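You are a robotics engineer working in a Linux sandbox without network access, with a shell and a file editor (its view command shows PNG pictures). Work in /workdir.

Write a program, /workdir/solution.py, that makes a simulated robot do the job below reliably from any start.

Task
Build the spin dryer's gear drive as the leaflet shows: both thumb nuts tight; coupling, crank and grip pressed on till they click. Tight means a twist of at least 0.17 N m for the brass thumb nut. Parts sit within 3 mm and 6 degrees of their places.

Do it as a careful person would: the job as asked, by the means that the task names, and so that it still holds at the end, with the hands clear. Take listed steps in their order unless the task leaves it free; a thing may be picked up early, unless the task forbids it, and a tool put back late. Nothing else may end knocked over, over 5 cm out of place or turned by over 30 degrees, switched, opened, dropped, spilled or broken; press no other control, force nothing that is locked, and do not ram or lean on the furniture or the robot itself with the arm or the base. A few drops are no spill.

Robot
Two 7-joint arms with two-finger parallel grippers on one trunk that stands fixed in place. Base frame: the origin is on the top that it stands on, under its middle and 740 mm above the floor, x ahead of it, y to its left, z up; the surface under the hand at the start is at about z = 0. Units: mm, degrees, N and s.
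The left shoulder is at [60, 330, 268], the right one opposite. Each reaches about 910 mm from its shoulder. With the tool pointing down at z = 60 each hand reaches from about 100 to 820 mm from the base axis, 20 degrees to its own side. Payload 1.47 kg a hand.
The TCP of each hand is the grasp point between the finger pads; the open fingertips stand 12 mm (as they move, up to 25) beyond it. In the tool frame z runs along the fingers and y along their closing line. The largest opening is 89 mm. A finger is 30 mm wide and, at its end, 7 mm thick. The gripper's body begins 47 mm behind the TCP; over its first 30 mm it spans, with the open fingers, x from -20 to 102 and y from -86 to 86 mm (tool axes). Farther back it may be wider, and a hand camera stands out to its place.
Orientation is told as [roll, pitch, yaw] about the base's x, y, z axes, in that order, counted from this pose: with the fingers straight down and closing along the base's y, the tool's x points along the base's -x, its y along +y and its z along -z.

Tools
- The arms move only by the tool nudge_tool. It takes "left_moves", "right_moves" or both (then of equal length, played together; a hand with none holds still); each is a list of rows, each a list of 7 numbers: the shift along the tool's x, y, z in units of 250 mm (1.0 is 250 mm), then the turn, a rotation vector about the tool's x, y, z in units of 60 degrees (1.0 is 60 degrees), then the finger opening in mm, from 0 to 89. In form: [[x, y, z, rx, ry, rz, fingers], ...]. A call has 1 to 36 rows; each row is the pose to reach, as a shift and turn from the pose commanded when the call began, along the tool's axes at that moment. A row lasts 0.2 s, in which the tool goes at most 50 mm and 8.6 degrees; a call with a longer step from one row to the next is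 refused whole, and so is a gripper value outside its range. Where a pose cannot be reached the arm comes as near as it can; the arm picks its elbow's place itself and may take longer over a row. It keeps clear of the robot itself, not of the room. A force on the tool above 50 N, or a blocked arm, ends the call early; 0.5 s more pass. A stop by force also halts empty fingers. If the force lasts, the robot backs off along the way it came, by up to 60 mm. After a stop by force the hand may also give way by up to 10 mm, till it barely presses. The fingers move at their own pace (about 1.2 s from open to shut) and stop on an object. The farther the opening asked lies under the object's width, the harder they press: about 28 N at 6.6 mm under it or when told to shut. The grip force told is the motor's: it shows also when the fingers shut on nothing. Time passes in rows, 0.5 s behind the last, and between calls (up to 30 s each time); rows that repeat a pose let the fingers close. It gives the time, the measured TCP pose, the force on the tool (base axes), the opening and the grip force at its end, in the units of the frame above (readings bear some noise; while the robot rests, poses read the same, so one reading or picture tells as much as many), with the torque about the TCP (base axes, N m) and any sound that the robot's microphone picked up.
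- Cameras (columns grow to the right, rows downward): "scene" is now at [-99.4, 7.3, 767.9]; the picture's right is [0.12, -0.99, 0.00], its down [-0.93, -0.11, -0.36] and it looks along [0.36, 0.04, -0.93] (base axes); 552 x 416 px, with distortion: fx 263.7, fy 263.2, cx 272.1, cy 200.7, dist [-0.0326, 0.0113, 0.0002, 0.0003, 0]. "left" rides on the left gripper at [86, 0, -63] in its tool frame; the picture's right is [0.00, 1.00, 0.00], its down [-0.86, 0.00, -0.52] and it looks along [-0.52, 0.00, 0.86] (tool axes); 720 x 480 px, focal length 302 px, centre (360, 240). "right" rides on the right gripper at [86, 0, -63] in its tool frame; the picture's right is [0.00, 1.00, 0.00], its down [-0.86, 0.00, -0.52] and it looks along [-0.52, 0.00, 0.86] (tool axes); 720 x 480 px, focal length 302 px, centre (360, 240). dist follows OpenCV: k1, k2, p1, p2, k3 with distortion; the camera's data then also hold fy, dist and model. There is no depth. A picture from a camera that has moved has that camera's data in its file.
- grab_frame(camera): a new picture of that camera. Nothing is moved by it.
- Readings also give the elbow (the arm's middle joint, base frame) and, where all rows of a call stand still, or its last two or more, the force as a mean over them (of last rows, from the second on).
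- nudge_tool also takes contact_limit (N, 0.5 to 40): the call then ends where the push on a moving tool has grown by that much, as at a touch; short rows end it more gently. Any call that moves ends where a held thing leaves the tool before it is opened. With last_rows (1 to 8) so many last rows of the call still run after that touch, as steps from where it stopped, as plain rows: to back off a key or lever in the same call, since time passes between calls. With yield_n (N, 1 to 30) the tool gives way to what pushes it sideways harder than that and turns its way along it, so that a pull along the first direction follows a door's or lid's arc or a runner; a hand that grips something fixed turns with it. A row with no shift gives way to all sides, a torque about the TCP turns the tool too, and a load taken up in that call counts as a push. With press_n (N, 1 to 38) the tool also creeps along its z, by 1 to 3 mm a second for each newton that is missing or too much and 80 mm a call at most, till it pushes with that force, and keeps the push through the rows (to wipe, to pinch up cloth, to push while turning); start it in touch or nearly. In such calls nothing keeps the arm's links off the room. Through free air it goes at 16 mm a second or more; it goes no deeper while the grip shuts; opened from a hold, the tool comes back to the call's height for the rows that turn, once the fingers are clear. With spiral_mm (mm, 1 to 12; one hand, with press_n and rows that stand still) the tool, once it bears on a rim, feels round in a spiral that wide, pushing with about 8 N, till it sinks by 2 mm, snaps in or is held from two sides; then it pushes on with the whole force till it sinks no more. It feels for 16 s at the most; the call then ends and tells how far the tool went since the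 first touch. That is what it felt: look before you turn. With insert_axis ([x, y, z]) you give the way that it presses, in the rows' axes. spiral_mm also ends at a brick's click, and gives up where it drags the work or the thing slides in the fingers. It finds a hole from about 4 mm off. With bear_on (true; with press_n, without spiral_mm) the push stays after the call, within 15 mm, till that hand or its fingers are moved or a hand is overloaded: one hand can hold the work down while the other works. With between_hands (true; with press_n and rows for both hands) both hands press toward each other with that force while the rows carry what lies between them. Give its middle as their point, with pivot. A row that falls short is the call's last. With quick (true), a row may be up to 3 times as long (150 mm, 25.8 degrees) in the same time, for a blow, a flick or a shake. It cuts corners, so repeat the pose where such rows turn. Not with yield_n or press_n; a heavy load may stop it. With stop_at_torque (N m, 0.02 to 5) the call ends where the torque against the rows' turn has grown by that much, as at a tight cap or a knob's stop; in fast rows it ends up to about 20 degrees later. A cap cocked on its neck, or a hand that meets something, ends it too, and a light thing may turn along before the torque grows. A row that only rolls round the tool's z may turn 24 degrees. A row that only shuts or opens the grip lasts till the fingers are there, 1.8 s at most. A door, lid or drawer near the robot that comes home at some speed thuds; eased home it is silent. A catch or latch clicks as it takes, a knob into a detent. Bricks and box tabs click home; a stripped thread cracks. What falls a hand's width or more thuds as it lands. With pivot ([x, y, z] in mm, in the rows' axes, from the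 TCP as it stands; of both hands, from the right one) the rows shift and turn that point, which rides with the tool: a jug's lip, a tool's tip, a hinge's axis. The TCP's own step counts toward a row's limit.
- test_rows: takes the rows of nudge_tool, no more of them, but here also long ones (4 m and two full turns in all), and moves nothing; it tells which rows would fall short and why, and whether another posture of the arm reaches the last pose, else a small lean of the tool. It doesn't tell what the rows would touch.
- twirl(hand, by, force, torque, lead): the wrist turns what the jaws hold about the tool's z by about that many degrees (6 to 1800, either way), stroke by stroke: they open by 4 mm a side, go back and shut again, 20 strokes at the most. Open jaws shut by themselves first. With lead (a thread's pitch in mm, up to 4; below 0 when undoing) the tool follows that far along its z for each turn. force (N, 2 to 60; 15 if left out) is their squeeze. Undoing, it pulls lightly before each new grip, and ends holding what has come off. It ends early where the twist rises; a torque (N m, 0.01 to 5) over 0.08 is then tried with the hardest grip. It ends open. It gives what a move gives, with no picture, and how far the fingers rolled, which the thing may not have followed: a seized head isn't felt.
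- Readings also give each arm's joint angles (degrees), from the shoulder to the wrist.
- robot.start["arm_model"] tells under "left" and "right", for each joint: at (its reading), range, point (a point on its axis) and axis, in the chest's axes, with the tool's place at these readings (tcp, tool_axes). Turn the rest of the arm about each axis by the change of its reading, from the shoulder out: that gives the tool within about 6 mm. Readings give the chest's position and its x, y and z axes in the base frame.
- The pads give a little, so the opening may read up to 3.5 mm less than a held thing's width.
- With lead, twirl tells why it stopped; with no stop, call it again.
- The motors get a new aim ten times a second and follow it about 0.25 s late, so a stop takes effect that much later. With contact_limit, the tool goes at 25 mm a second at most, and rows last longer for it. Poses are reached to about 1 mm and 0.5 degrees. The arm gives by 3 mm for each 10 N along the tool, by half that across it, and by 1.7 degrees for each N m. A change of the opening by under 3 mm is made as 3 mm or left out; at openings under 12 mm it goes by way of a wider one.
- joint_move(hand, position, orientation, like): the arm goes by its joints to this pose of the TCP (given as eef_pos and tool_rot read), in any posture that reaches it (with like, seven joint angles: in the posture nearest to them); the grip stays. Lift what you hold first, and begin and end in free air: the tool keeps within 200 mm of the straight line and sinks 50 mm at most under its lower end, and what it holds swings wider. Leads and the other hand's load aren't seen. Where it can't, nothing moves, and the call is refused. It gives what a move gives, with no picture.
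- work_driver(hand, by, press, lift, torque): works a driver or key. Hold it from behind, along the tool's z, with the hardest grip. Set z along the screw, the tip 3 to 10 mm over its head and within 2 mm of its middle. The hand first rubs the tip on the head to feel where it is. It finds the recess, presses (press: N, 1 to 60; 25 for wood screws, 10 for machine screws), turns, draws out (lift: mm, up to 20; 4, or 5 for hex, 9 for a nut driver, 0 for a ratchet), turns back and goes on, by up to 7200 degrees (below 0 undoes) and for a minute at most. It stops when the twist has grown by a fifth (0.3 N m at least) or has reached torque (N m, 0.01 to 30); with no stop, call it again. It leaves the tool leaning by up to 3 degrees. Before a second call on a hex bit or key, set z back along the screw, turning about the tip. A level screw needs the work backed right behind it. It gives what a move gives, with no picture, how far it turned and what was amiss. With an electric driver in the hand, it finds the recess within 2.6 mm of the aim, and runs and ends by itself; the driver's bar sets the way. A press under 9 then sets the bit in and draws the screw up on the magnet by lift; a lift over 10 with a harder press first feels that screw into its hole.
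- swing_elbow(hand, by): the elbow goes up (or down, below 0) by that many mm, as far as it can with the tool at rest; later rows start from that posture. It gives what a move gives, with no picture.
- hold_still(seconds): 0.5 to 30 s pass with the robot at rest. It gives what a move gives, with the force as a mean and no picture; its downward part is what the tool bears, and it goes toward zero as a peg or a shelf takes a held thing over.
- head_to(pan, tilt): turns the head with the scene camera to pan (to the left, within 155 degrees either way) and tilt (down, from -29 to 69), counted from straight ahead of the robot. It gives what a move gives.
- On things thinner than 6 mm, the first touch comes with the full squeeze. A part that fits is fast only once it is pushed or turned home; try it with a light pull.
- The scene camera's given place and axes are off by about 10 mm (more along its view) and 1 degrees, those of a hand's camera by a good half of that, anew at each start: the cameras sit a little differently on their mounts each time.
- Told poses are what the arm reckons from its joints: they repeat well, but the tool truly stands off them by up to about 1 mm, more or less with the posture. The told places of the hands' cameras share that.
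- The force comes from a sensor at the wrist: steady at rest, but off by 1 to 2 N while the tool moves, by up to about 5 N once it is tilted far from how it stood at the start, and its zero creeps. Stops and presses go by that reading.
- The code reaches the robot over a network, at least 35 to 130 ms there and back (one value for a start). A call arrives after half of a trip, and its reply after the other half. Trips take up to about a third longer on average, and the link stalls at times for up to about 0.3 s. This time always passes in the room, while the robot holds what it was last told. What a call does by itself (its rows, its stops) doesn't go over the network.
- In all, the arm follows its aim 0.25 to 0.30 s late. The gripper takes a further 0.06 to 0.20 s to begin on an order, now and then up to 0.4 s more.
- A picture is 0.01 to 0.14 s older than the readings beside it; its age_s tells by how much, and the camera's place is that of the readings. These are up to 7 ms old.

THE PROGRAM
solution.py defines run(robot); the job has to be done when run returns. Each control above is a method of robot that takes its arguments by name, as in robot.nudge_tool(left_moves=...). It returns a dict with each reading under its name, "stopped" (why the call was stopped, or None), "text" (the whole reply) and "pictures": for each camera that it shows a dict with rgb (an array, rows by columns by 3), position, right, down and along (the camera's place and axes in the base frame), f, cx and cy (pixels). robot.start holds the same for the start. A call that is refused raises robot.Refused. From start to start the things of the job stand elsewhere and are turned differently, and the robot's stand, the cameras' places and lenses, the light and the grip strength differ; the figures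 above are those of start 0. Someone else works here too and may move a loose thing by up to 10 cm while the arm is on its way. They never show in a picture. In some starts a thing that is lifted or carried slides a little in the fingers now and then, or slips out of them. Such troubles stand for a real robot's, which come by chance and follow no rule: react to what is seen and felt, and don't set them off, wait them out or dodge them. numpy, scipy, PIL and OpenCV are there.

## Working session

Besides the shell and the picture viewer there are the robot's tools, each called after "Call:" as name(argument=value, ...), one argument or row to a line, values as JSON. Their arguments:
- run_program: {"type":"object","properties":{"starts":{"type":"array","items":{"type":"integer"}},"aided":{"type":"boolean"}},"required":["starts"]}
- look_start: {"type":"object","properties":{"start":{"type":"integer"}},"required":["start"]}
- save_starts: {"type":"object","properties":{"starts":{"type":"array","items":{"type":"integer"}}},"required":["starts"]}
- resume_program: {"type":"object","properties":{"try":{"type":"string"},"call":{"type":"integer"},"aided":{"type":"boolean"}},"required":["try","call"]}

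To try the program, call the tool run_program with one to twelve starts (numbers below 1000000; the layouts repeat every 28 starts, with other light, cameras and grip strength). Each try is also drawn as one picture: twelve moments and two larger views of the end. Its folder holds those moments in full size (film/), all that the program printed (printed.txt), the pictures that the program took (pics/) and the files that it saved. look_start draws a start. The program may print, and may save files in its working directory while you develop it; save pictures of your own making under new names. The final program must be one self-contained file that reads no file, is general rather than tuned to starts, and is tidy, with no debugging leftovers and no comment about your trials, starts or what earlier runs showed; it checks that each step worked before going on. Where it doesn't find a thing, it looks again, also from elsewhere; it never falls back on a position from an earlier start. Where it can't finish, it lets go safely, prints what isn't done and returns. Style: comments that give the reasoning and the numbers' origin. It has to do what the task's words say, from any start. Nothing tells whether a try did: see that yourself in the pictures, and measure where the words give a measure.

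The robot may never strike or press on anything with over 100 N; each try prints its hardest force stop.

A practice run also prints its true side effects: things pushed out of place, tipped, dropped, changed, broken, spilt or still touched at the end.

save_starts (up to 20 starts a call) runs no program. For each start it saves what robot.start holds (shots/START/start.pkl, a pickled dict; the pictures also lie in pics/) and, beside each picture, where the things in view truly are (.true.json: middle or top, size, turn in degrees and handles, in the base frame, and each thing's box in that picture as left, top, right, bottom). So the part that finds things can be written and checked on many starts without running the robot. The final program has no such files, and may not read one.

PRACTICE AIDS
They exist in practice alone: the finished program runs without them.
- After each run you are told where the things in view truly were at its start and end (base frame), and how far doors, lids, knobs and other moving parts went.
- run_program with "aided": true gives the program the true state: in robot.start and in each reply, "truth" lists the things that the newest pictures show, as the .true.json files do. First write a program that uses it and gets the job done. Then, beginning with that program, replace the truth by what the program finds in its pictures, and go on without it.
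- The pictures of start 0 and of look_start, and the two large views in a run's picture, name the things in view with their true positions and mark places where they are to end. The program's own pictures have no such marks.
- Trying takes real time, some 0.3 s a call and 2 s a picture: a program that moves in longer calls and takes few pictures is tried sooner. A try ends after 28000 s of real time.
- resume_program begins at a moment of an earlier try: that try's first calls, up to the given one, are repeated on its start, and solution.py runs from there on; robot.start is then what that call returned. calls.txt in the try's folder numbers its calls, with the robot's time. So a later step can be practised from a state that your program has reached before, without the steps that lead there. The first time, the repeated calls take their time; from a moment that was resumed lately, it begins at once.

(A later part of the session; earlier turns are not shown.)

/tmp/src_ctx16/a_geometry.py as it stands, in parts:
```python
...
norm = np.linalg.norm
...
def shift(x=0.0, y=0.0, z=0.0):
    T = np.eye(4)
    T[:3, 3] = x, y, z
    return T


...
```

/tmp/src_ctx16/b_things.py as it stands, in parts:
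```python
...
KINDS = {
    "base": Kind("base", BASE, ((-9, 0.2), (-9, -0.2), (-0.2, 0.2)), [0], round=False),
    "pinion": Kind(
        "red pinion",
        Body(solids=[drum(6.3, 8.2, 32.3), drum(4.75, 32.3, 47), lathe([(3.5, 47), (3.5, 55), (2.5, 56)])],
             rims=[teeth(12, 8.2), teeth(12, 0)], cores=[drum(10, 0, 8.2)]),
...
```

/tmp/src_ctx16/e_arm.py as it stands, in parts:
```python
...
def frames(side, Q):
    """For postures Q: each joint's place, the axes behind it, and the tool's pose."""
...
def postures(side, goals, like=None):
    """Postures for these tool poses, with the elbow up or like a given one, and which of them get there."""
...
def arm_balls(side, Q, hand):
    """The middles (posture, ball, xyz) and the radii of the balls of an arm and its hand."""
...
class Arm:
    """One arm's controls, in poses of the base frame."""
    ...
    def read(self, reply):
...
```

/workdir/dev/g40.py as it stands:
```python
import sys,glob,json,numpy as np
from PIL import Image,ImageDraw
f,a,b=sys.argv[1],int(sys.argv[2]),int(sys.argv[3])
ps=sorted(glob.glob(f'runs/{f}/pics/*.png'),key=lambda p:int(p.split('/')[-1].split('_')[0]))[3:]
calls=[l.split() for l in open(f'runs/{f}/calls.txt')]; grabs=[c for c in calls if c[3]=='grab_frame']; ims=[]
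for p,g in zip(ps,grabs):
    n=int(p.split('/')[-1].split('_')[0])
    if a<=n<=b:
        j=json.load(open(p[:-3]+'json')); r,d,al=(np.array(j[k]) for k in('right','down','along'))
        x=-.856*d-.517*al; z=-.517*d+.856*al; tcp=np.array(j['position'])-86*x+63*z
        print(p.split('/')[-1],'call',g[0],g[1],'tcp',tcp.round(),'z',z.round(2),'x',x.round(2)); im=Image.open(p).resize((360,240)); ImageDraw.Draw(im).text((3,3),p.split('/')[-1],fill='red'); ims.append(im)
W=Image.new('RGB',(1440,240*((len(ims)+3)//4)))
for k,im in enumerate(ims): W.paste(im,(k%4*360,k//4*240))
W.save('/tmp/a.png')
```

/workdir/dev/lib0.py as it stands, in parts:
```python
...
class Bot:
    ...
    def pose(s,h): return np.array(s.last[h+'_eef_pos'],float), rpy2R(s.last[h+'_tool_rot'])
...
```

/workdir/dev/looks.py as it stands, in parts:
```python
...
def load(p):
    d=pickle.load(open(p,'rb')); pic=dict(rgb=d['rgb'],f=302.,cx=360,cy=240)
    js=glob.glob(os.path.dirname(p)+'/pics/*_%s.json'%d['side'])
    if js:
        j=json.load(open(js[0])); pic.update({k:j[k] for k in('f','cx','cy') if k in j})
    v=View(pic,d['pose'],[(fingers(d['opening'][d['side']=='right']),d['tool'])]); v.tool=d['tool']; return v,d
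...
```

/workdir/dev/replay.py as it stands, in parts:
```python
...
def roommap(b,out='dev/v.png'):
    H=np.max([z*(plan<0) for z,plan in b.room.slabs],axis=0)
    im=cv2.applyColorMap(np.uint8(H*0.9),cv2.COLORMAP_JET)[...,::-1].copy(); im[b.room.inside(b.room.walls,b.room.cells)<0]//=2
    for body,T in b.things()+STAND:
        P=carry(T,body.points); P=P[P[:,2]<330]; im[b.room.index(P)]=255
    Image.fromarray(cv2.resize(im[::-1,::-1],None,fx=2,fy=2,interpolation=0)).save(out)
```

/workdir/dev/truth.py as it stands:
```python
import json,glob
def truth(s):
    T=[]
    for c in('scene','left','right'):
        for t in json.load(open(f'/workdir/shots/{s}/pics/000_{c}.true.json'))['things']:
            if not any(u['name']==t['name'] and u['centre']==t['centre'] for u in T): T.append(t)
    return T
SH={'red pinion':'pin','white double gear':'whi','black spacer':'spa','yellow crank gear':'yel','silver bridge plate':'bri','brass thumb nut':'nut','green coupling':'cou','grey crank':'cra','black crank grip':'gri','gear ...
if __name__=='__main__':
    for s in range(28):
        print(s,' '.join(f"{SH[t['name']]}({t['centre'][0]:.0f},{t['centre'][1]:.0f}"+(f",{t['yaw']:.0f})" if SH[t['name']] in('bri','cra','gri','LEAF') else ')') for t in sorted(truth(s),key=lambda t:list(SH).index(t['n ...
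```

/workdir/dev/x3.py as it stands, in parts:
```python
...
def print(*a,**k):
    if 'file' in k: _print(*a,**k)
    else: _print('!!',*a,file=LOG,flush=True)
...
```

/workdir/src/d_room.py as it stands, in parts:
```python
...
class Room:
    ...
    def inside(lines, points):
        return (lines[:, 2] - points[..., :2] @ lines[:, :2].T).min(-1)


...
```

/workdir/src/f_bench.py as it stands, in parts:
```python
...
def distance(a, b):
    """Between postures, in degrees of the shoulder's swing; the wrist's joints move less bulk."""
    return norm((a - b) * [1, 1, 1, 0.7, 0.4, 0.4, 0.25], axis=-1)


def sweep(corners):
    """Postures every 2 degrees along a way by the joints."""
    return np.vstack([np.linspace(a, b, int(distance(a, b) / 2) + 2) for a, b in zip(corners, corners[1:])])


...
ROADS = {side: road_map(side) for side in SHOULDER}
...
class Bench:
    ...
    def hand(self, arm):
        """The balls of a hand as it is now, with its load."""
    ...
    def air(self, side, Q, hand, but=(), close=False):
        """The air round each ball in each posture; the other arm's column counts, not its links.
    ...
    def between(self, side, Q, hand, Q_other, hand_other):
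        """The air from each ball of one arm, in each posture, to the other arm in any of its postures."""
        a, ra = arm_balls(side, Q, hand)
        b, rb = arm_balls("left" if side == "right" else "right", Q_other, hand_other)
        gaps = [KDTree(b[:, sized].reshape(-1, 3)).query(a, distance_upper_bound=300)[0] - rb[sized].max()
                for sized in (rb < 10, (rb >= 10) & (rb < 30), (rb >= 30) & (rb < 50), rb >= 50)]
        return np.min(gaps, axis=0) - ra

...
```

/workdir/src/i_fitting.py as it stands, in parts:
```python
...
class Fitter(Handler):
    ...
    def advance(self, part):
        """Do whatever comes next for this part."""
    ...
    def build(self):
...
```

View /tmp/b.png

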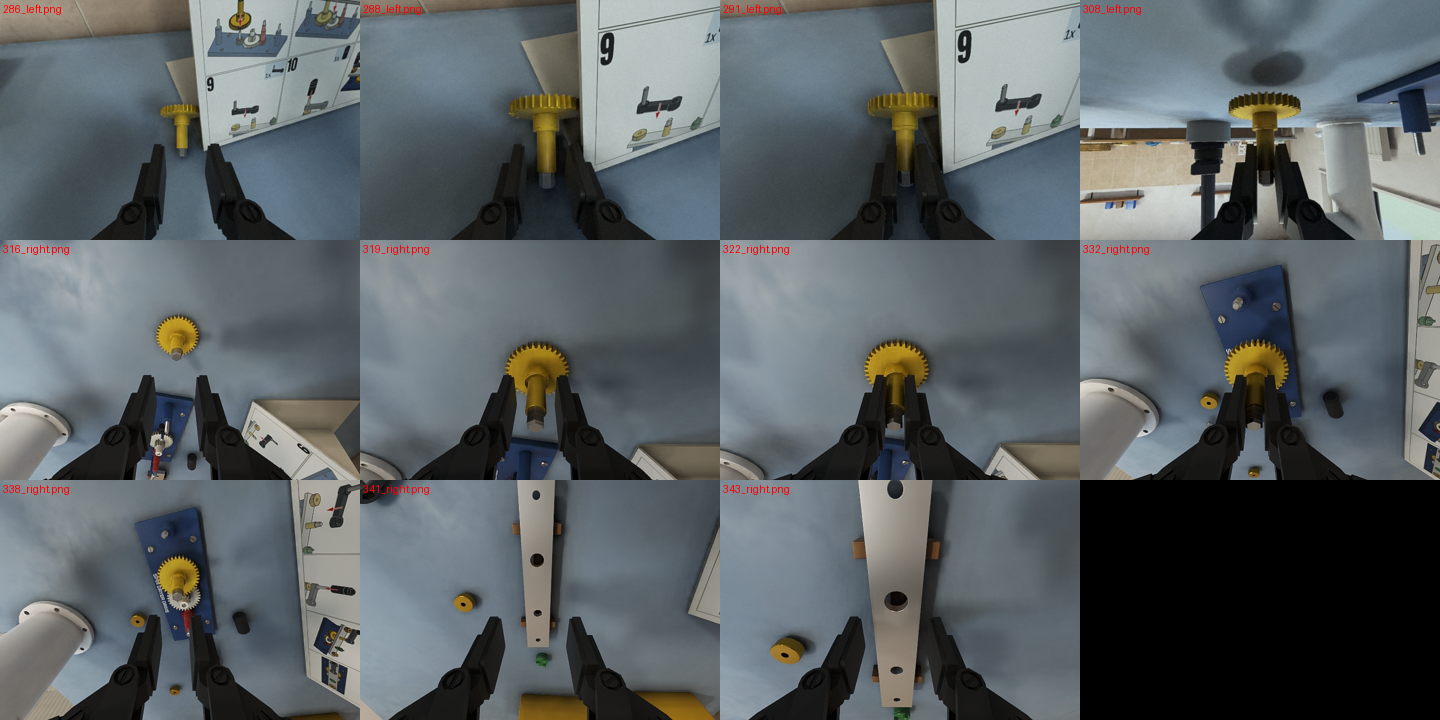

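View /tmp/a.png

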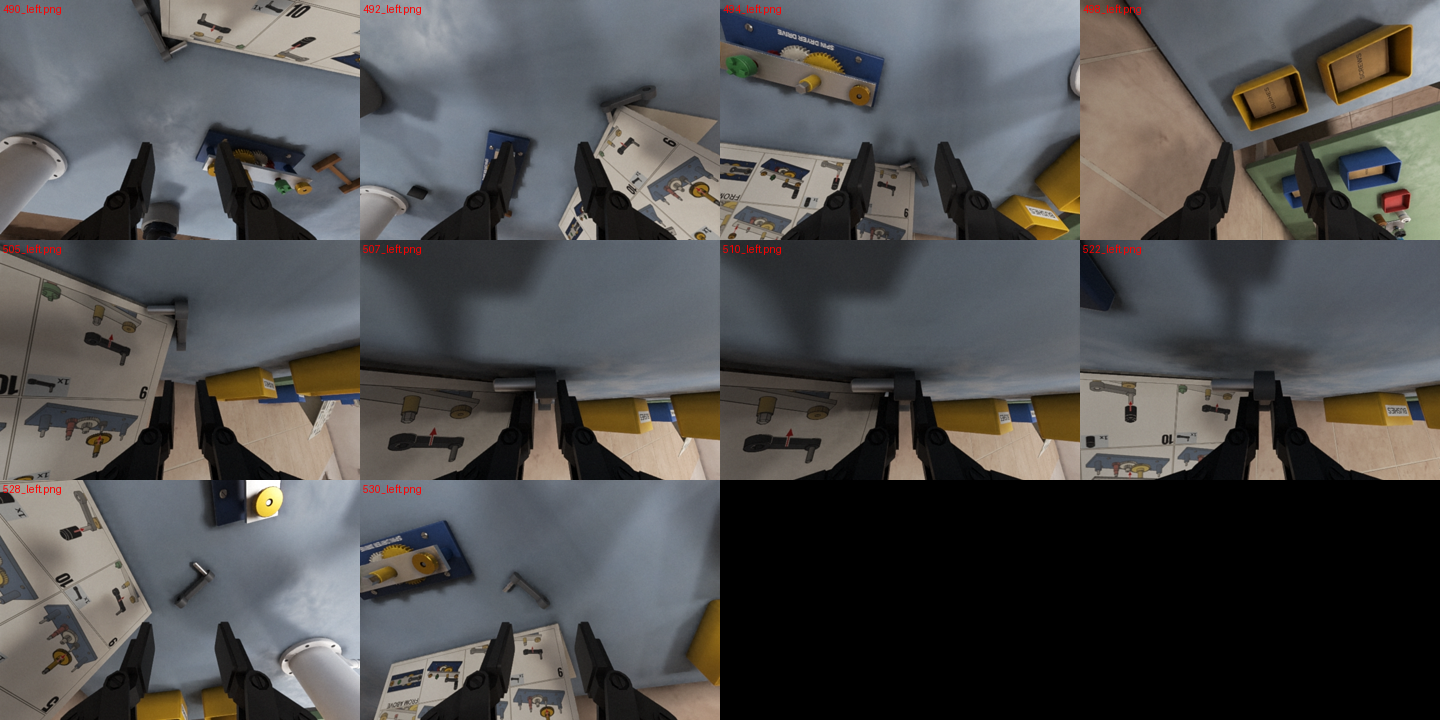

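Call:
run_program(
  starts=[240,241,242,243,244,245,246,247],
)

```text
start 240: the program ran to its end; ended at 1179 s after 639 calls; force stops 0; side effects: none; picture: runs/055_start240/film.png
truly, at the start (base frame, mm): red pinion middle [73.0, 73.0, 28.0], turned -133.0 degrees; white double gear middle [194.0, 154.0, 16.0], turned -171.0 degrees; black spacer middle [87.0, 209.0, 7.0], turned 27.0 degrees; yellow crank gear middle [312.0, 4.0, 31.0], turned -32.0 degrees; silver bridge plate middle [446.0, -253.0, 18.0], turned -28.0 degrees; brass thumb nut middle [297.0, -369.0, 7.0], turned 28.0 degrees; brass thumb nut middle [361.0, -311.0, 7.0], turned 163.0 degrees; green coupling middle [384.0, -71.0, 8.0], turned -142.0 degrees; grey crank middle [219.0, -221.0, 11.0], turned -129.0 degrees; black crank grip middle [224.0, -322.0, 11.0], turned 45.0 degrees; gear drive leaflet middle [497.0, 56.0, 133.0], turned -46.0 degrees; yellow spares bin middle [631.0, -448.0, 35.0], turned -55.0 degrees; bridge rest middle [449.0, -254.0, 7.0], turned -28.0 degrees
truly, at the end (base frame, mm): red pinion middle [242.0, -84.0, 40.0], turned 155.0 degrees; white double gear middle [220.0, -59.0, 28.0], turned 158.0 degrees; yellow crank gear middle [196.0, -30.0, 54.0], turned 131.0 degrees; silver bridge plate middle [216.0, -54.0, 48.0], turned -50.0 degrees; brass thumb nut middle [273.0, -121.0, 58.0], turned 84.0 degrees; brass thumb nut middle [159.0, 13.0, 58.0], turned 140.0 degrees; green coupling middle [242.0, -84.0, 67.0], turned -11.0 degrees; grey crank middle [176.0, -6.0, 93.0], turned -50.0 degrees; black crank grip middle [156.0, 18.0, 104.0], turned -53.0 degrees; gear drive leaflet middle [497.0, 56.0, 133.0],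 turned -46.0 degrees; bridge rest middle [448.0, -254.0, 7.0], turned -28.0 degrees
the white double gear is not where it was
The gear drive is built.

start 241: the program ran to its end; ended at 187 s after 74 calls; force stops 0; side effects: none; picture: runs/055_start241/film.png
truly, at the start (base frame, mm): red pinion middle [357.0, -116.0, 28.0], turned 17.0 degrees; white double gear middle [177.0, -151.0, 16.0], turned -145.0 degrees; black spacer middle [212.0, -335.0, 7.0], turned -13.0 degrees; yellow crank gear middle [273.0, -136.0, 31.0], turned 157.0 degrees; silver bridge plate middle [330.0, -507.0, 18.0], turned -64.0 degrees; brass thumb nut middle [390.0, -350.0, 7.0], turned 32.0 degrees; brass thumb nut middle [202.0, -566.0, 7.0], turned -66.0 degrees; green coupling middle [165.0, -335.0, 8.0], turned -128.0 degrees; grey crank middle [295.0, -689.0, 11.0], turned -88.0 degrees; black crank grip middle [107.0, -524.0, 11.0], turned -3.0 degrees; gear drive leaflet middle [542.0, -366.0, 133.0], turned -93.0 degrees; yellow spares bin middle [385.0, 247.0, 35.0], turned -91.0 degrees; yellow spares bin middle [604.0, 221.0, 35.0], turned -96.0 degrees; yellow spares bin middle [317.0, -881.0, 35.0], turned -99.0 degrees
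truly, at the end (base frame, mm): red pinion middle [357.0, -116.0, 28.0], turned 17.0 degrees; white double gear middle [177.0, -151.0, 16.0], turned -145.0 degrees; black spacer middle [212.0, -335.0, 7.0], turned -13.0 degrees; yellow crank gear middle [273.0, -136.0, 31.0], turned 157.0 degrees; silver bridge plate middle [330.0, -507.0, 18.0], turned -64.0 degrees; brass thumb nut middle [390.0, -350.0, 7.0], turned 32.0 degrees; green coupling middle [360.0, -30.0, 8.0], turned 59.0 degrees; yellow spares bin middle [385.0, 247.0, 35.0], turned -91.0 degrees; gear drive leaflet middle [542.0, -366.0, 133.0], turned -93.0 degrees; yellow spares bin middle [604.0, 221.0, 35.0], turned -96.0 degrees
the left arm finds no free way
the left arm finds no free way
the left arm finds no free way
the left arm finds no free way
the left arm finds no free way
the left arm finds no free way
the left arm finds no free way
the left arm finds no free way
the left arm finds no free way
the left arm finds no free way
Not done: red pinion, white double gear, black spacer, yellow crank gear, silver bridge plate, brass thumb nut, brass thumb nut, green coupling, grey crank, black crank grip, turning the crank to its place

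start 242: the program ran to its end; ended at 1152 s after 579 calls; force stops 0; side effects: none; picture: runs/055_start242/film.png
truly, at the start (base frame, mm): red pinion middle [444.0, -92.0, 28.0], turned -112.0 degrees; white double gear middle [411.0, -215.0, 16.0], turned 129.0 degrees; black spacer middle [393.0, -125.0, 7.0], turned 154.0 degrees; yellow crank gear middle [243.0, -25.0, 31.0], turned -114.0 degrees; silver bridge plate middle [333.0, -438.0, 18.0], turned -115.0 degrees; brass thumb nut middle [119.0, -155.0, 7.0], turned -99.0 degrees; brass thumb nut middle [325.0, -164.0, 7.0], turned -52.0 degrees; grey crank middle [142.0, -234.0, 11.0], turned 90.0 degrees; black crank grip middle [194.0, -348.0, 11.0], turned -176.0 degrees; gear drive leaflet middle [576.0, -244.0, 133.0], turned -97.0 degrees; bridge rest middle [332.0, -440.0, 7.0], turned -115.0 degrees; yellow spares bin middle [614.0, 290.0, 35.0], turned -102.0 degrees; yellow spares bin middle [399.0, 337.0, 35.0], turned -97.0 degrees
truly, at the end (base frame, mm): red pinion middle [248.0, -246.0, 40.0], turned -54.0 degrees; white double gear middle [254.0, -213.0, 28.0], turned -162.0 degrees; yellow crank gear middle [260.0, -176.0, 54.0], turned 141.0 degrees; silver bridge plate middle [256.0, -206.0, 48.0], turned -100.0 degrees; brass thumb nut middle [240.0, -293.0, 58.0], turned 92.0 degrees; brass thumb nut middle [270.0, -120.0, 58.0], turned -20.0 degrees; green coupling middle [248.0, -246.0, 68.0], turned -115.0 degrees; grey crank middle [265.0, -145.0, 92.0], turned -99.0 degrees; black crank grip middle [270.0, -113.0, 103.0], turned -21.0 degrees; gear drive leaflet middle [576.0, -244.0, 133.0], turned -97.0 degrees; yellow spares bin middle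 [399.0, 337.0, 35.0], turned -97.0 degrees; bridge rest middle [332.0, -440.0, 7.0], turned -115.0 degrees; yellow spares bin middle [614.0, 290.0, 35.0], turned -102.0 degrees
the yellow crank gear is not where it was
The gear drive is built.

start 243: the program ran to its end; ended at 1132 s after 577 calls; force stops 0; side effects: none; picture: runs/055_start243/film.png
truly, at the start (base frame, mm): red pinion middle [236.0, -111.0, 28.0], turned 142.0 degrees; white double gear middle [40.0, 128.0, 16.0], turned -156.0 degrees; black spacer middle [108.0, -135.0, 7.0], turned 125.0 degrees; yellow crank gear middle [89.0, 36.0, 31.0], turned 30.0 degrees; silver bridge plate middle [355.0, -153.0, 18.0], turned -40.0 degrees; brass thumb nut middle [497.0, -208.0, 7.0], turned -45.0 degrees; brass thumb nut middle [345.0, 98.0, 7.0], turned 78.0 degrees; green coupling middle [270.0, -216.0, 8.0], turned 53.0 degrees; grey crank middle [74.0, -215.0, 11.0], turned 114.0 degrees; black crank grip middle [439.0, -73.0, 11.0], turned 122.0 degrees; gear drive leaflet middle [483.0, 182.0, 133.0], turned -65.0 degrees; yellow spares bin middle [563.0, -429.0, 35.0], turned -63.0 degrees; bridge rest middle [357.0, -155.0, 7.0], turned -40.0 degrees
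truly, at the end (base frame, mm): white double gear middle [216.0, 19.0, 28.0], turned 153.0 degrees; yellow crank gear middle [196.0, 51.0, 54.0], turned 59.0 degrees; silver bridge plate middle [213.0, 25.0, 49.0], turned -59.0 degrees; brass thumb nut middle [167.0, 99.0, 59.0], turned 35.0 degrees; brass thumb nut middle [259.0, -51.0, 58.0], turned -116.0 degrees; green coupling middle [234.0, -10.0, 67.0], turned -116.0 degrees; grey crank middle [180.0, 78.0, 92.0], turned -61.0 degrees; black crank grip middle [164.0, 106.0, 103.0], turned -40.0 degrees; yellow spares bin middle [-38.0, 527.0, 35.0], turned -55.0 degrees; gear drive leaflet middle [483.0, 182.0, 133.0], turned -65.0 degrees; bridge rest middle [358.0, -154.0, 7.0], turned -40.0 degrees
The gear drive is built.

start 244: the program ran to its end; ended at 1191 s after 606 calls; force stops 0; side effects: none; picture: runs/055_start244/film.png
truly, at the start (base frame, mm): red pinion middle [381.0, 110.0, 28.0], turned 69.0 degrees; white double gear middle [175.0, 162.0, 16.0], turned 33.0 degrees; black spacer middle [165.0, 84.0, 7.0], turned -3.0 degrees; yellow crank gear middle [114.0, 1.0, 31.0], turned -158.0 degrees; silver bridge plate middle [221.0, -305.0, 18.0], turned -96.0 degrees; brass thumb nut middle [58.0, -239.0, 7.0], turned 124.0 degrees; brass thumb nut middle [67.0, 126.0, 7.0], turned -170.0 degrees; green coupling middle [346.0, 39.0, 8.0], turned 81.0 degrees; grey crank middle [145.0, -203.0, 11.0], turned -3.0 degrees; black crank grip middle [-58.0, -84.0, 11.0], turned -31.0 degrees; gear drive leaflet middle [514.0, -47.0, 133.0], turned -94.0 degrees; bridge rest middle [220.0, -307.0, 7.0], turned -96.0 degrees; yellow spares bin middle [414.0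, -612.0, 35.0], turned -98.0 degrees
truly, at the end (base frame, mm): red pinion middle [214.0, -66.0, 40.0], turned 16.0 degrees; white double gear middle [218.0, -32.0, 28.0], turned -15.0 degrees; yellow crank gear middle [224.0, 4.0, 54.0], turned 143.0 degrees; silver bridge plate middle [220.0, -27.0, 48.0], turned -99.0 degrees; brass thumb nut middle [233.0, 61.0, 58.0], turned 144.0 degrees; brass thumb nut middle [206.0, -113.0, 58.0], turned -45.0 degrees; green coupling middle [214.0, -66.0, 68.0], turned 60.0 degrees; grey crank middle [229.0, 34.0, 93.0], turned -98.0 degrees; black crank grip middle [234.0, 65.0, 105.0], turned -4.0 degrees; gear drive leaflet middle [514.0, -47.0, 133.0], turned -94.0 degrees; bridge rest middle [220.0, -308.0, 7.0], turned -96.0 degrees
the grey crank is not where it was
The gear drive is built.

start 245: the program ran to its end; ended at 1405 s after 709 calls; force stops 0; side effects: none; picture: runs/055_start245/film.png
truly, at the start (base frame, mm): red pinion middle [76.0, -76.0, 28.0], turned 165.0 degrees; white double gear middle [416.0, -217.0, 16.0], turned 76.0 degrees; black spacer middle [472.0, -305.0, 7.0], turned 42.0 degrees; yellow crank gear middle [203.0, -372.0, 31.0], turned 132.0 degrees; silver bridge plate middle [378.0, -537.0, 18.0], turned -103.0 degrees; brass thumb nut middle [317.0, -155.0, 7.0], turned 146.0 degrees; brass thumb nut middle [283.0, -699.0, 7.0], turned -5.0 degrees; green coupling middle [212.0, -624.0, 8.0], turned -86.0 degrees; grey crank middle [271.0, -521.0, 11.0], turned 85.0 degrees; black crank grip middle [509.0, -538.0, 11.0], turned -72.0 degrees; gear drive leaflet middle [621.0, -244.0, 133.0], turned -87.0 degrees
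truly, at the end (base frame, mm): red pinion middle [323.0, -345.0, 40.0], turned 13.0 degrees; white double gear middle [321.0, -311.0, 28.0], turned -32.0 degrees; black spacer middle [319.0, -275.0, 17.0], turned -105.0 degrees; yellow crank gear middle [319.0, -275.0, 54.0], turned 34.0 degrees; silver bridge plate middle [321.0, -305.0, 48.0], turned -87.0 degrees; brass thumb nut middle [326.0, -392.0, 58.0], turned -90.0 degrees; brass thumb nut middle [316.0, -217.0, 58.0], turned -158.0 degrees; green coupling middle [323.0, -345.0, 68.0], turned 87.0 degrees; grey crank middle [317.0, -245.0, 93.0], turned -86.0 degrees; black crank grip middle [315.0, -213.0, 105.0], turned 64.0 degrees; gear drive leaflet middle [621.0, -244.0, 133.0], turned -87.0 degrees; yellow spares bin middle [560.0, 259.0, 35.0], turned -89.0 degrees; bridge rest middle [377.0, -539.0, 7.0], turned -102.0 degrees
the right arm did not get there: stopped (right hand): the held thing left the tool; the commanded pose is now the measured one
the black spacer slipped out of the fingers
the black spacer is not where it was
the grey crank slipped out of the fingers
the black crank grip lies otherwise than it seemed
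The gear drive is built.

start 246: the program ran to its end; ended at 1297 s after 663 calls; force stops 0; side effects: none; picture: runs/055_start246/film.png
truly, at the start (base frame, mm): red pinion middle [111.0, -60.0, 28.0], turned 79.0 degrees; white double gear middle [-44.0, 177.0, 16.0], turned -83.0 degrees; black spacer middle [264.0, -152.0, 7.0], turned -60.0 degrees; yellow crank gear middle [124.0, 128.0, 31.0], turned 33.0 degrees; silver bridge plate middle [394.0, -169.0, 18.0], turned -76.0 degrees; brass thumb nut middle [297.0, 98.0, 7.0], turned -108.0 degrees; brass thumb nut middle [321.0, -360.0, 7.0], turned 63.0 degrees; green coupling middle [227.0, -229.0, 8.0], turned -9.0 degrees; grey crank middle [178.0, -164.0, 11.0], turned 7.0 degrees; black crank grip middle [350.0, -1.0, 11.0], turned -121.0 degrees; yellow spares bin middle [642.0, -421.0, 35.0], turned -56.0 degrees; yellow spares bin middle [800.0, -267.0, 35.0], turned -50.0 degrees; bridge rest middle [395.0, -171.0, 7.0], turned -76.0 degrees; gear drive leaflet middle [544.0, 90.0, 133.0], turned -38.0 degrees
truly, at the end (base frame, mm): red pinion middle [262.0, -46.0, 40.0], turned -23.0 degrees; white double gear middle [242.0, -19.0, 28.0], turned -31.0 degrees; yellow crank gear middle [218.0, 9.0, 54.0], turned 64.0 degrees; silver bridge plate middle [237.0, -14.0, 49.0], turned -51.0 degrees; brass thumb nut middle [182.0, 54.0, 58.0], turned 143.0 degrees; brass thumb nut middle [293.0, -83.0, 58.0], turned -40.0 degrees; green coupling middle [262.0, -46.0, 67.0], turned 123.0 degrees; grey crank middle [198.0, 34.0, 92.0], turned -50.0 degrees; black crank grip middle [177.0, 58.0, 103.0], turned 92.0 degrees; gear drive leaflet middle [544.0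, 90.0, 133.0], turned -38.0 degrees; bridge rest middle [394.0, -171.0, 7.0], turned -76.0 degrees
the grey crank won't go on
The gear drive is built.

start 247: the program ran to its end; ended at 1026 s after 516 calls; force stops 0; side effects: none; picture: runs/055_start247/film.png
truly, at the start (base frame, mm): red pinion middle [141.0, 178.0, 28.0], turned 46.0 degrees; white double gear middle [327.0, 356.0, 16.0], turned 157.0 degrees; black spacer middle [369.0, 127.0, 7.0], turned 14.0 degrees; yellow crank gear middle [528.0, 215.0, 31.0], turned 169.0 degrees; silver bridge plate middle [262.0, -210.0, 18.0], turned -76.0 degrees; brass thumb nut middle [360.0, 64.0, 7.0], turned -121.0 degrees; brass thumb nut middle [211.0, -50.0, 7.0], turned 74.0 degrees; green coupling middle [149.0, 101.0, 8.0], turned 53.0 degrees; grey crank middle [103.0, 27.0, 11.0], turned -76.0 degrees; black crank grip middle [183.0, -141.0, 11.0], turned -113.0 degrees; gear drive leaflet middle [538.0, -73.0, 133.0], turned -98.0 degrees; bridge rest middle [262.0, -213.0, 7.0], turned -76.0 degrees; yellow spares bin middle [413.0, -514.0, 35.0], turned -102.0 degrees
truly, at the end (base frame, mm): red pinion middle [259.0, 47.0, 40.0], turned 34.0 degrees; white double gear middle [267.0, 79.0, 28.0], turned -75.0 degrees; yellow crank gear middle [275.0, 115.0, 54.0], turned 78.0 degrees; silver bridge plate middle [268.0, 85.0, 48.0], turned -104.0 degrees; brass thumb nut middle [289.0, 171.0, 58.0], turned -174.0 degrees; brass thumb nut middle [248.0, 0.0, 58.0], turned 10.0 degrees; green coupling middle [259.0, 47.0, 68.0], turned 88.0 degrees; grey crank middle [282.0, 145.0, 93.0], turned -102.0 degrees; black crank grip middle [288.0, 176.0, 105.0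], turned -42.0 degrees; yellow spares bin middle [447.0, 619.0, 35.0], turned -100.0 degrees; gear drive leaflet middle [538.0, -73.0, 133.0], turned -98.0 degrees; yellow spares bin middle [659.0, 558.0, 35.0], turned -105.0 degrees; bridge rest middle [263.0, -213.0, 7.0], turned -75.0 degrees
The gear drive is built.
```

View /workdir/runs/055_start241/film.png

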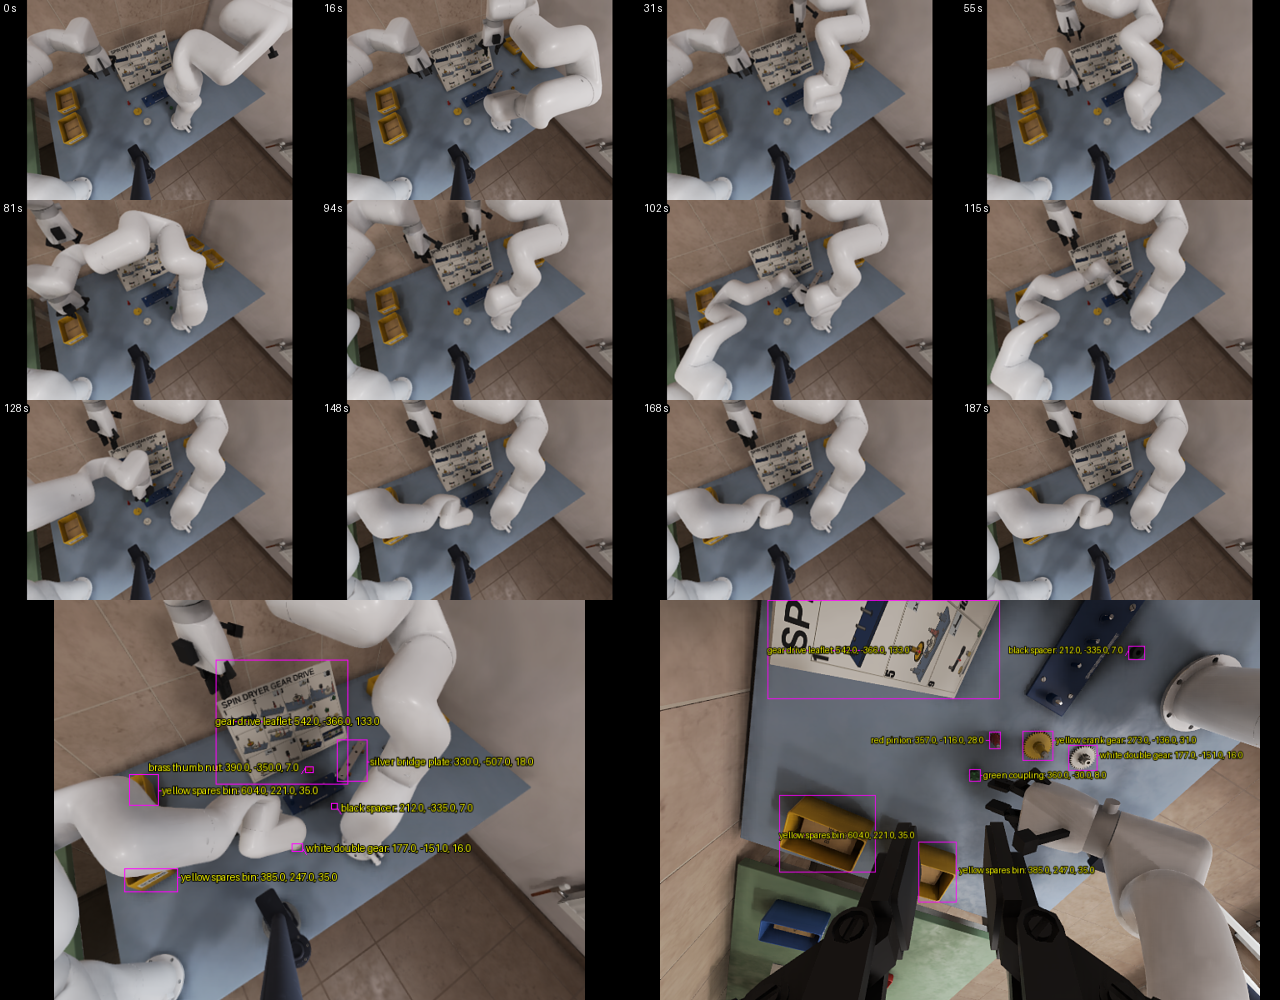

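```bash
cd /workdir; cat runs/055_start241/calls.txt | awk '{printf "%s:%s:%s ", $1,$2,substr($4,1,1)}'; echo; python dev/g40.py 055_start241 0 200
```

```text
1:2.8:n 2:4.2:n 3:10.2:j 4:12.0:j 5:12.1:g 6:15.6:g 7:19.7:j 8:19.7:g 9:22.5:j 10:23.9:j 11:24.0:g 12:31.0:j 13:31.1:g 14:43.4:j 15:46.0:j 16:48.2:j 17:48.2:g 18:55.5:j 19:57.0:j 20:58.3:j 21:59.7:j 22:59.7:g 23:75.4:j 24:78.2:j 25:81.0:j 26:81.0:g 27:84.4:n 28:87.1:j 29:89.6:j 30:90.6:j 31:93.8:j 32:95.7:j 33:95.7:g 34:101.8:n 35:101.8:g 36:105.0:n 37:106.4:n 38:106.5:g 39:108.3:n 40:110.3:n 41:114.7:j 42:115.9:j 43:117.1:j 44:118.2:j 45:119.3:j 46:120.5:j 47:121.6:j 48:122.8:j 49:123.9:j 50:125.0:j 51:126.2:j 52:127.3:j 53:128.5:j 54:129.5:j 55:130.7:j 56:131.7:j 57:132.8:j 58:133.8:j 59:137.4:n 60:137.4:g 61:139.3:n 62:141.1:n 63:142.3:n 64:144.3:n 65:147.8:n 66:151.9:n 67:156.2:n 68:160.2:n 69:164.2:n 70:168.1:n 71:172.7:n 72:177.6:n 73:182.0:n 74:186.5:n 
006_right.png call 5 12.1 tcp [ 323. -426.  330.] z [ 0.01 -0.   -1.  ] x [ 0.94 -0.34  0.01]
007_scene.png call 6 15.6 tcp [-87. -51. 673.] z [ 0.72 -0.51 -0.48] x [ 0.39 -0.27  0.88]
009_right.png call 8 19.7 tcp [ 461. -330.  330.] z [ 0. -0. -1.] x [-0.5   0.87 -0.  ]
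013_right.png call 11 24.0 tcp [ 320. -781.  330.] z [-0.  0. -1.] x [0.5  0.87 0.  ]
016_right.png call 13 31.1 tcp [ 549. -508.  330.] z [ 0. -0. -1.] x [-0.76 -0.65  0.  ]
021_right.png call 17 48.2 tcp [551.  80. 330.] z [-0. -0. -1.] x [ 0.77  0.64 -0.  ]
027_right.png call 22 59.7 tcp [ 315. -321.  149.] z [-0. -0. -1.] x [-0.83  0.56  0.  ]
033_right.png call 26 81.0 tcp [319. 120. 240.] z [ 0.  0. -1.] x [1. 0. 0.]
042_left.png call 33 95.7 tcp [ 214. -325.   98.] z [-0.79 -0.2  -0.58] x [-0.56 -0.14  0.82]
045_left.png call 35 101.8 tcp [ 176. -334.   27.] z [-0.79 -0.2  -0.58] x [-0.56 -0.14  0.82]
048_left.png call 38 106.5 tcp [ 175. -334.   27.] z [-0.79 -0.2  -0.57] x [-0.56 -0.14  0.82]
075_left.png call 60 137.4 tcp [350. -33.  48.] z [ 0.76  0.3  -0.58] x [0.54 0.21 0.82]
```

Call:
save_starts(
  starts=[241],
)

```text
shots/241: start.pkl, pics/000_scene.true.json, pics/000_right.true.json, pics/000_left.true.json
```

```bash
cd /workdir && cat dev/dv.py; cat dev/mock.py
```

```text
# offline helpers: loads the source modules into one namespace
import glob,pickle,time,sys,os,json
from PIL import Image
for _f in sorted(glob.glob('/workdir/src/[a-y]_*.py')): exec(compile(open(_f).read(),_f,'exec'))
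exec(open('/workdir/dev/draw.py').read())
np.set_printoptions(precision=2,suppress=True,linewidth=170)
def toolpose(last,h):
    T=shift(*last[h+'_eef_pos']);T[:3,:3]=Rotation.from_euler('xyz',last[h+'_tool_rot'],degrees=True).as_matrix();return T@TOOL_DOWN
# kinematic dry run of the planner on all layouts
exec(open('/workdir/dev/dv.py').read()); exec(open('/workdir/dev/truth.py').read().split("if __name__")[0])
NAMES={'red pinion':'pinion','white double gear':'white','black spacer':'spacer','yellow crank gear':'yellow','silver bridge plate':'bridge','brass thumb nut':'nut','green coupling':'coupling','grey crank':'crank','black crank grip':'grip'}
B=pickle.load(open('/workdir/dev/bases.pkl','rb')); OUT=[]
def jm(s,q): s.joints=np.array(q); s.pose=frames(s.side,q)[2][0]; s.stopped=None; s.moves=getattr(s,'moves',0)+1
def play(s,poses,openings=None,**o):
    q,ok=postures(s.side,poses[-1]); q=q[0]; q[6]=s.joints[6]+wrap(q[6]-s.joints[6]); s.joints=q; s.pose=frames(s.side,q)[2][0]; s.stopped=None
    if openings: s.asked=s.opening=openings[-1]
Arm.joint_move=jm; Arm.play=play; Arm.look=lambda s,p=None:None
class Mock(Fitter):
    def find_again(s,*a,**k): pass
    def put(s,arm,place): part,h=arm.load; s.come_over(arm,place@inv(h)); arm.go(place@inv(h)); part.pose=place if tilt(place)>60 else shift(*place[:2,3])@turn(z=heading(place[:,0])); arm.load=None; part.stations=part.stations+[place[:3,3]]; s.leave(arm)
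    def regard_load(s,*a): pass
    def take(s,arm,part,G,w,o):
        OUT.append('%s%.0f'%(arm.side[0],s.rate(arm.side,[part.pose@G],o,[part])[0])+('' if G[2,2]<-.99 else '/%.0f'%(180-tilt(G))))
        s.reach_for(arm,part,part.pose@G,o); arm.opening=w; arm.asked=0; arm.load=part,inv(G); part.lay=part.pose; part.attempts=0; part.lose(part.pose[:3,3]); s.leave(arm)
    def mount(s,arm,spin):
        part,h=arm.load; T=s.seat(part)@turn(z=spin); OUT.append('M%.0f'%s.rate(arm.side,[T@inv(h)],arm.opening+8)[0])
        s.come_over(arm,T@inv(h)); arm.go(T@inv(h)); arm.load=None; part.pose=T; part.placed=True; arm.set_fingers(arm.opening+8)
        if part.key=='nut': OUT.append('s%d'%np.ptp(s.free_rolls(arm,part,34)))
        s.leave(arm); part.done=True
    def scout(s): pass
    def follow(s,arm,route):
        if arm.load and (z:=frames(arm.side,sweep(route))[2][:,2,3].max())>230: OUT.append('^%.0f'%z)
        Fitter.follow(s,arm,route)
    def drag(s,p):
        T=p.pose; Fitter.drag(s,p); p.pose=shift(*(p.last_place-carry(T,p.body.middle))*[1,1,0])@T; OUT.append('DRAG'+s.errand[0][0]+str((p.pose-T)[:2,3].round()))
    def search(s,*a): raise SystemError
def mock(st):
    class R:
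        class Refused(Exception): pass
    R.start=pickle.load(open(f'/workdir/shots/{st}/start.pkl','rb')); b=Mock(R); b.base.pose,edges,_,_=B[st]; c=b.room.cells
    b.room.height[Room.inside(edges,c)>0]=0; b.room.votes[b.room.height==0]=1; nuts=[5,6]
    for t in truth(st):
        k=NAMES.get(t['name']); F=shift(*t['centre'][:2])@turn(z=t['yaw']); L=carry(inv(F),c)
        if 'leaflet' in t['name']: b.room.height=np.maximum(b.room.height,np.where((abs(L[...,0])<220)&(L[...,1]>-105),np.clip((L[...,1]+110)*3.5,0,280),0))
        elif 'bin' in t['name']: b.room.height[(abs(L[...,0])<70)&(abs(L[...,1])<100)]=170
        elif k:
            p=b.parts[nuts.pop()] if k=='nut' else b.part(k); K=KINDS[k]
            T=turn(z=t['yaw']+{'crank':180,'grip':90}.get(k,0))@K.rests[st%2 if k=='crank' else 0]; m=carry(T,K.body.middle)
            p.pose=shift(*(np.array(t['centre'][:2])-m[:2]))@T
            if k=='bridge': b.rest=[(REST,shift(z=-14)@p.pose)]
    b.room.height=b.room.height.astype(np.float32); b.chart(); b.surveyed=True
    for a in b.arms.values(): a.opening=50
    return b
```

```bash
cd /workdir && cat > dev/g41.py <<'EOF'
# replay an unaided try from its pictures, with ideal arms
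exec(open('/workdir/dev/replay.py').read())
def ghost(f,st):
    def pic(p): return {**json.load(open(p[:-3]+'json')),'rgb':np.array(Image.open(p).convert('RGB'))}
    ps=sorted(glob.glob(f'/workdir/runs/{f}/pics/*.png'),key=lambda p:int(p.split('/')[-1].split('_')[0]))
    class R:
        class Refused(Exception): pass
        start=pickle.load(open(f'/workdir/shots/{st}/start.pkl','rb'))
        def grab_frame(camera):
            if len(ps)<4: raise SystemError('no more pictures')
            p=ps.pop(3); P=pic(p)
            if camera!='scene': print('  pic',p[-13:],camera,'off %.0f'%norm((b.arms[camera].pose@b.arms[camera].told_camera)[:3,3]-P['position']))
            return {'pictures':{camera:P}}
    R.start['pictures']={p.split('_')[-1][:-4]:pic(p) for p in ps[:3]}
    b=Fitter(R); return b
def jm(s,q): s.joints=np.array(q); s.pose=frames(s.side,q)[2][0]; s.stopped=None
WIDTH=[28]
def play(s,poses,openings=None,**o):
    T=poses[-1]; s.stopped=None
    if o.get('contact_limit')==3: T=shift(z=8)@T; s.stopped='touch'
    q=postures(s.side,T,like=s.joints)[0][0]; s.joints=q; s.pose=frames(s.side,q)[2][0]
    if openings: s.asked=openings[-1]; s.opening=s.asked or WIDTH[0]
Arm.joint_move=jm; Arm.play=play
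EOF
cat > /tmp/t.py <<'EOF'
exec(open('/workdir/dev/g41.py').read())
WIDTH[0]=KINDS['coupling'].hold[0]-1
b=ghost('055_start241',241)
try: b.build()
except SystemError as e: print(e)
roommap(b,'/tmp/a.png'); b.robot=None
for a in b.arms.values(): a.robot=None; print(a.joints,a.came_from,a.pose[:3,3])
print(b.room.walls,b.sectors)
pickle.dump(b,open('/tmp/b241.pkl','wb'))
EOF
time python /tmp/t.py
```

```text
  pic 006_right.png right off 1
  pic 009_right.png right off 0
  pic 013_right.png right off 0
  pic 016_right.png right off 0
  pic 021_right.png right off 1
  pic 027_right.png right off 1
  pic 033_right.png right off 0
  pic /042_left.png left off 1
  pic /045_left.png left off 1
  pic /048_left.png left off 1
  pic /075_left.png left off 1
the left arm finds no free way
the left arm finds no free way
the left arm finds no free way
the left arm finds no free way
the left arm finds no free way
the left arm finds no free way
the left arm finds no free way
the left arm finds no free way
the left arm finds no free way
the left arm finds no free way
[ 78.13  19.92  -0.36 126.39 -62.25  66.03 142.93] [ 72.    14.17   0.   102.15   0.    63.68  90.  ] [318.   -46.33  92.45]
[24.   -6.71  0.   92.63  0.   94.08 30.  ] [-12.    -9.34   0.   107.     0.    82.34  90.  ] [ 452.82 -155.1   420.  ]
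[[ -0.07  -1.   981.06]
 [  1.    -0.07 764.18]
 [  0.07   1.   400.34]] {'left': (np.float64(48.0), np.float64(84.0)), 'right': (np.float64(-180.0), np.float64(180.0))}
real	1m18.049s
user	1m53.729s
sys	0m1.894s
```

```bash
cd /workdir && cat > /tmp/t2.py <<'EOF'
exec(open('/workdir/dev/g41.py').read())
b=pickle.load(open('/tmp/b241.pkl','rb')); arm=b.arms['left']; o=b.arms['right']; hand=b.hand(arm); print(b.errand[0],b.errand[1][:3,3],[s for s,_ in b.shunned],arm.opening)
raised=postures('left',shift(z=120)@arm.pose,like=arm.joints)[0][0]
for name,q in (('back',arm.came_from),('up',raised)):
    Q=sweep(np.array([arm.joints,q])); air=b.air('left',Q,hand); m,r=arm_balls('left',Q,hand); btw=b.between('left',Q,hand,o.joints,b.hand(o))
    print(name,q); print(' air',air.min(1).round()[::2],air.argmin(1)[::2]); print(' room',(b.room.distance(m)-r)[:,5:].min(1).round()[::2]); print(' wall',(b.room.inside(b.room.walls,m)-r).min(1).round()[::2]); print(' other',btw.min(1).round()[::2])
nodes=ROADS['left'][0]; air=b.air('left',nodes,hand); 
for a in np.unique(nodes[:,0]): print(a,air[nodes[:,0]==a].min(1).max().round(),end=' | ')
EOF
python /tmp/t2.py
```

```text
right [ 359.64 -120.94   42.62] ['right', 'right', 'right', 'right', 'right', 'right', 'right', 'right', 'right', 'right'] 36.7
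back [ 72.    14.17   0.   102.15   0.    63.68  90.  ]
 air [8. 8. 7. 7. 7. 7. 7. 6. 6.] [0 0 0 0 0 0 0 0 0]
 room [150. 155. 161. 163. 169. 180. 186. 188. 189.]
 wall [8. 8. 7. 7. 7. 7. 7. 6. 6.]
 other [ 65.  57.  56.  62.  74.  88.  93. 103. 113.]
up [ 79.48   5.42  -0.31 124.77 -56.53  75.14 128.76]
 air [8. 8. 8. 8. 8.] [0 0 0 0 0]
 room [150. 159. 170. 181. 179.]
 wall [8. 8. 8. 8. 8.]
 other [65. 60. 61. 69. 75.]
-168.0 -65.0 | -156.0 -62.0 | -144.0 -85.0 | -132.0 -117.0 | -120.0 -142.0 | -108.0 -161.0 | -96.0 -172.0 | -84.0 -175.0 | -72.0 -170.0 | -60.0 -156.0 | -48.0 -135.0 | -36.0 -108.0 | -24.0 -90.0 | -12.0 -72.0 | 0.0 -51.0 | 12.0 -25.0 | 24.0 -2.0 | 36.0 -1.0 | 48.0 1.0 | 60.0 3.0 | 72.0 6.0 | 84.0 9.0 | 96.0 9.0 | 108.0 -7.0 | 120.0 -26.0 | 132.0 -36.0 | 144.0 -48.0 | 156.0 -57.0 | 168.0 -63.0 | 
```

View /tmp/a.png

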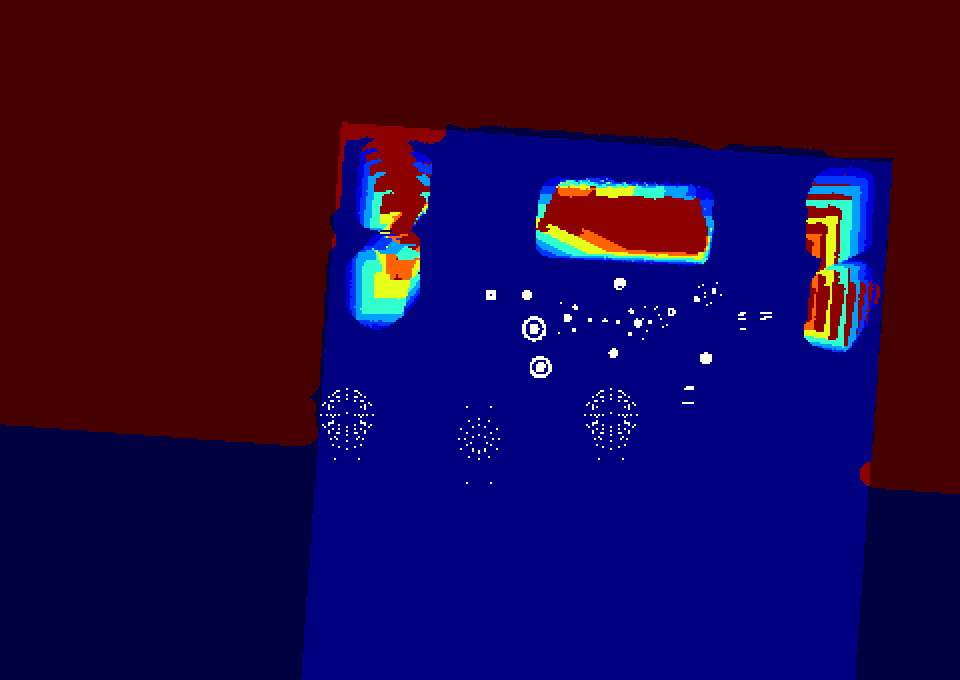

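```bash
cd /workdir && cat > /tmp/t2.py <<'EOF'
exec(open('/workdir/dev/g41.py').read())
import traceback
b=pickle.load(open('/tmp/b241.pkl','rb')); arm=b.arms['left']; o=b.arms['right']; hand=b.hand(arm)
print(b.first_balls[0][:18].round(), b.room.edges)
b.shunned=[]
_r=Bench.route
def route(s,a,goal=None,parking=None,round_other=True):
    print('route',a.side,goal,None if parking is None else (parking<1e4).sum(),round_other)
    try: return _r(s,a,goal,parking,round_other)
    except Blocked as e:
        L=e.__traceback__.tb_next.tb_frame.f_locals; t=L['tolls'][:L['back']]; n=L['nodes']
        print('  free nodes',(t<1e4).sum(),'total',L['total'][L['first']],'back/up tolls',L['tolls'][-4:])
        if parking is not None:
            ok=(t<1e4)&(parking<1e4); print('  free and parkable',ok.sum(),np.unique(n[:len(t)][ok,0]),np.sort(t[ok])[:10])
        for k,l in enumerate(L['links'].tolist()):
            if L['first'] in l and L['known'][k]: print('   ',n[l[1] if l[0]==L['first'] else l[0]].round(),L['costs'][k].round())
        raise
Bench.route=route
try: b.advance(b.parts[0])
except Trouble as e: print(e)
EOF
python /tmp/t2.py | cut -c1-200
```

```text
[[ 70. 341. 268.]
 [  8. 272. 268.]
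 [ 16. 251. 330.]
 [ 40. 247. 392.]
 [ 92. 301. 401.]
 [120. 275. 468.]
 [162. 233. 530.]
 [209. 278. 529.]
 [269. 235. 547.]
 [309. 171. 567.]
 [271. 121. 566.]
 [326.  77. 546.]
 [373. 103. 541.]
 [420.  68. 525.]
 [449.  22. 509.]
 [404. -20. 509.]
 [457. -76. 510.]
 [457. -76. 450.]] [[ -1.     0.07  70.89]
 [ -0.07  -1.   981.06]
 [  1.    -0.07 764.18]
 [  0.07   1.   390.41]]
route right [ 35.02 -10.04  -0.   147.4    0.    42.65 141.  ] None False
route left None 4849 True
  free nodes 129 total 100030.3590467975 back/up tolls [1.  1.7 1.  1. ]
  free and parkable 65 [24. 36.] [4.69 4.69 4.69 4.69 4.69 4.69 4.69 4.69 4.69 4.69]
route left None 4867 True
  free nodes 129 total 100030.3590467975 back/up tolls [1.  1.7 1.  1. ]
  free and parkable 72 [24. 36.] [4.69 4.69 4.69 4.69 4.69 4.69 4.69 4.69 4.69 4.69]
the left arm finds no free way
```

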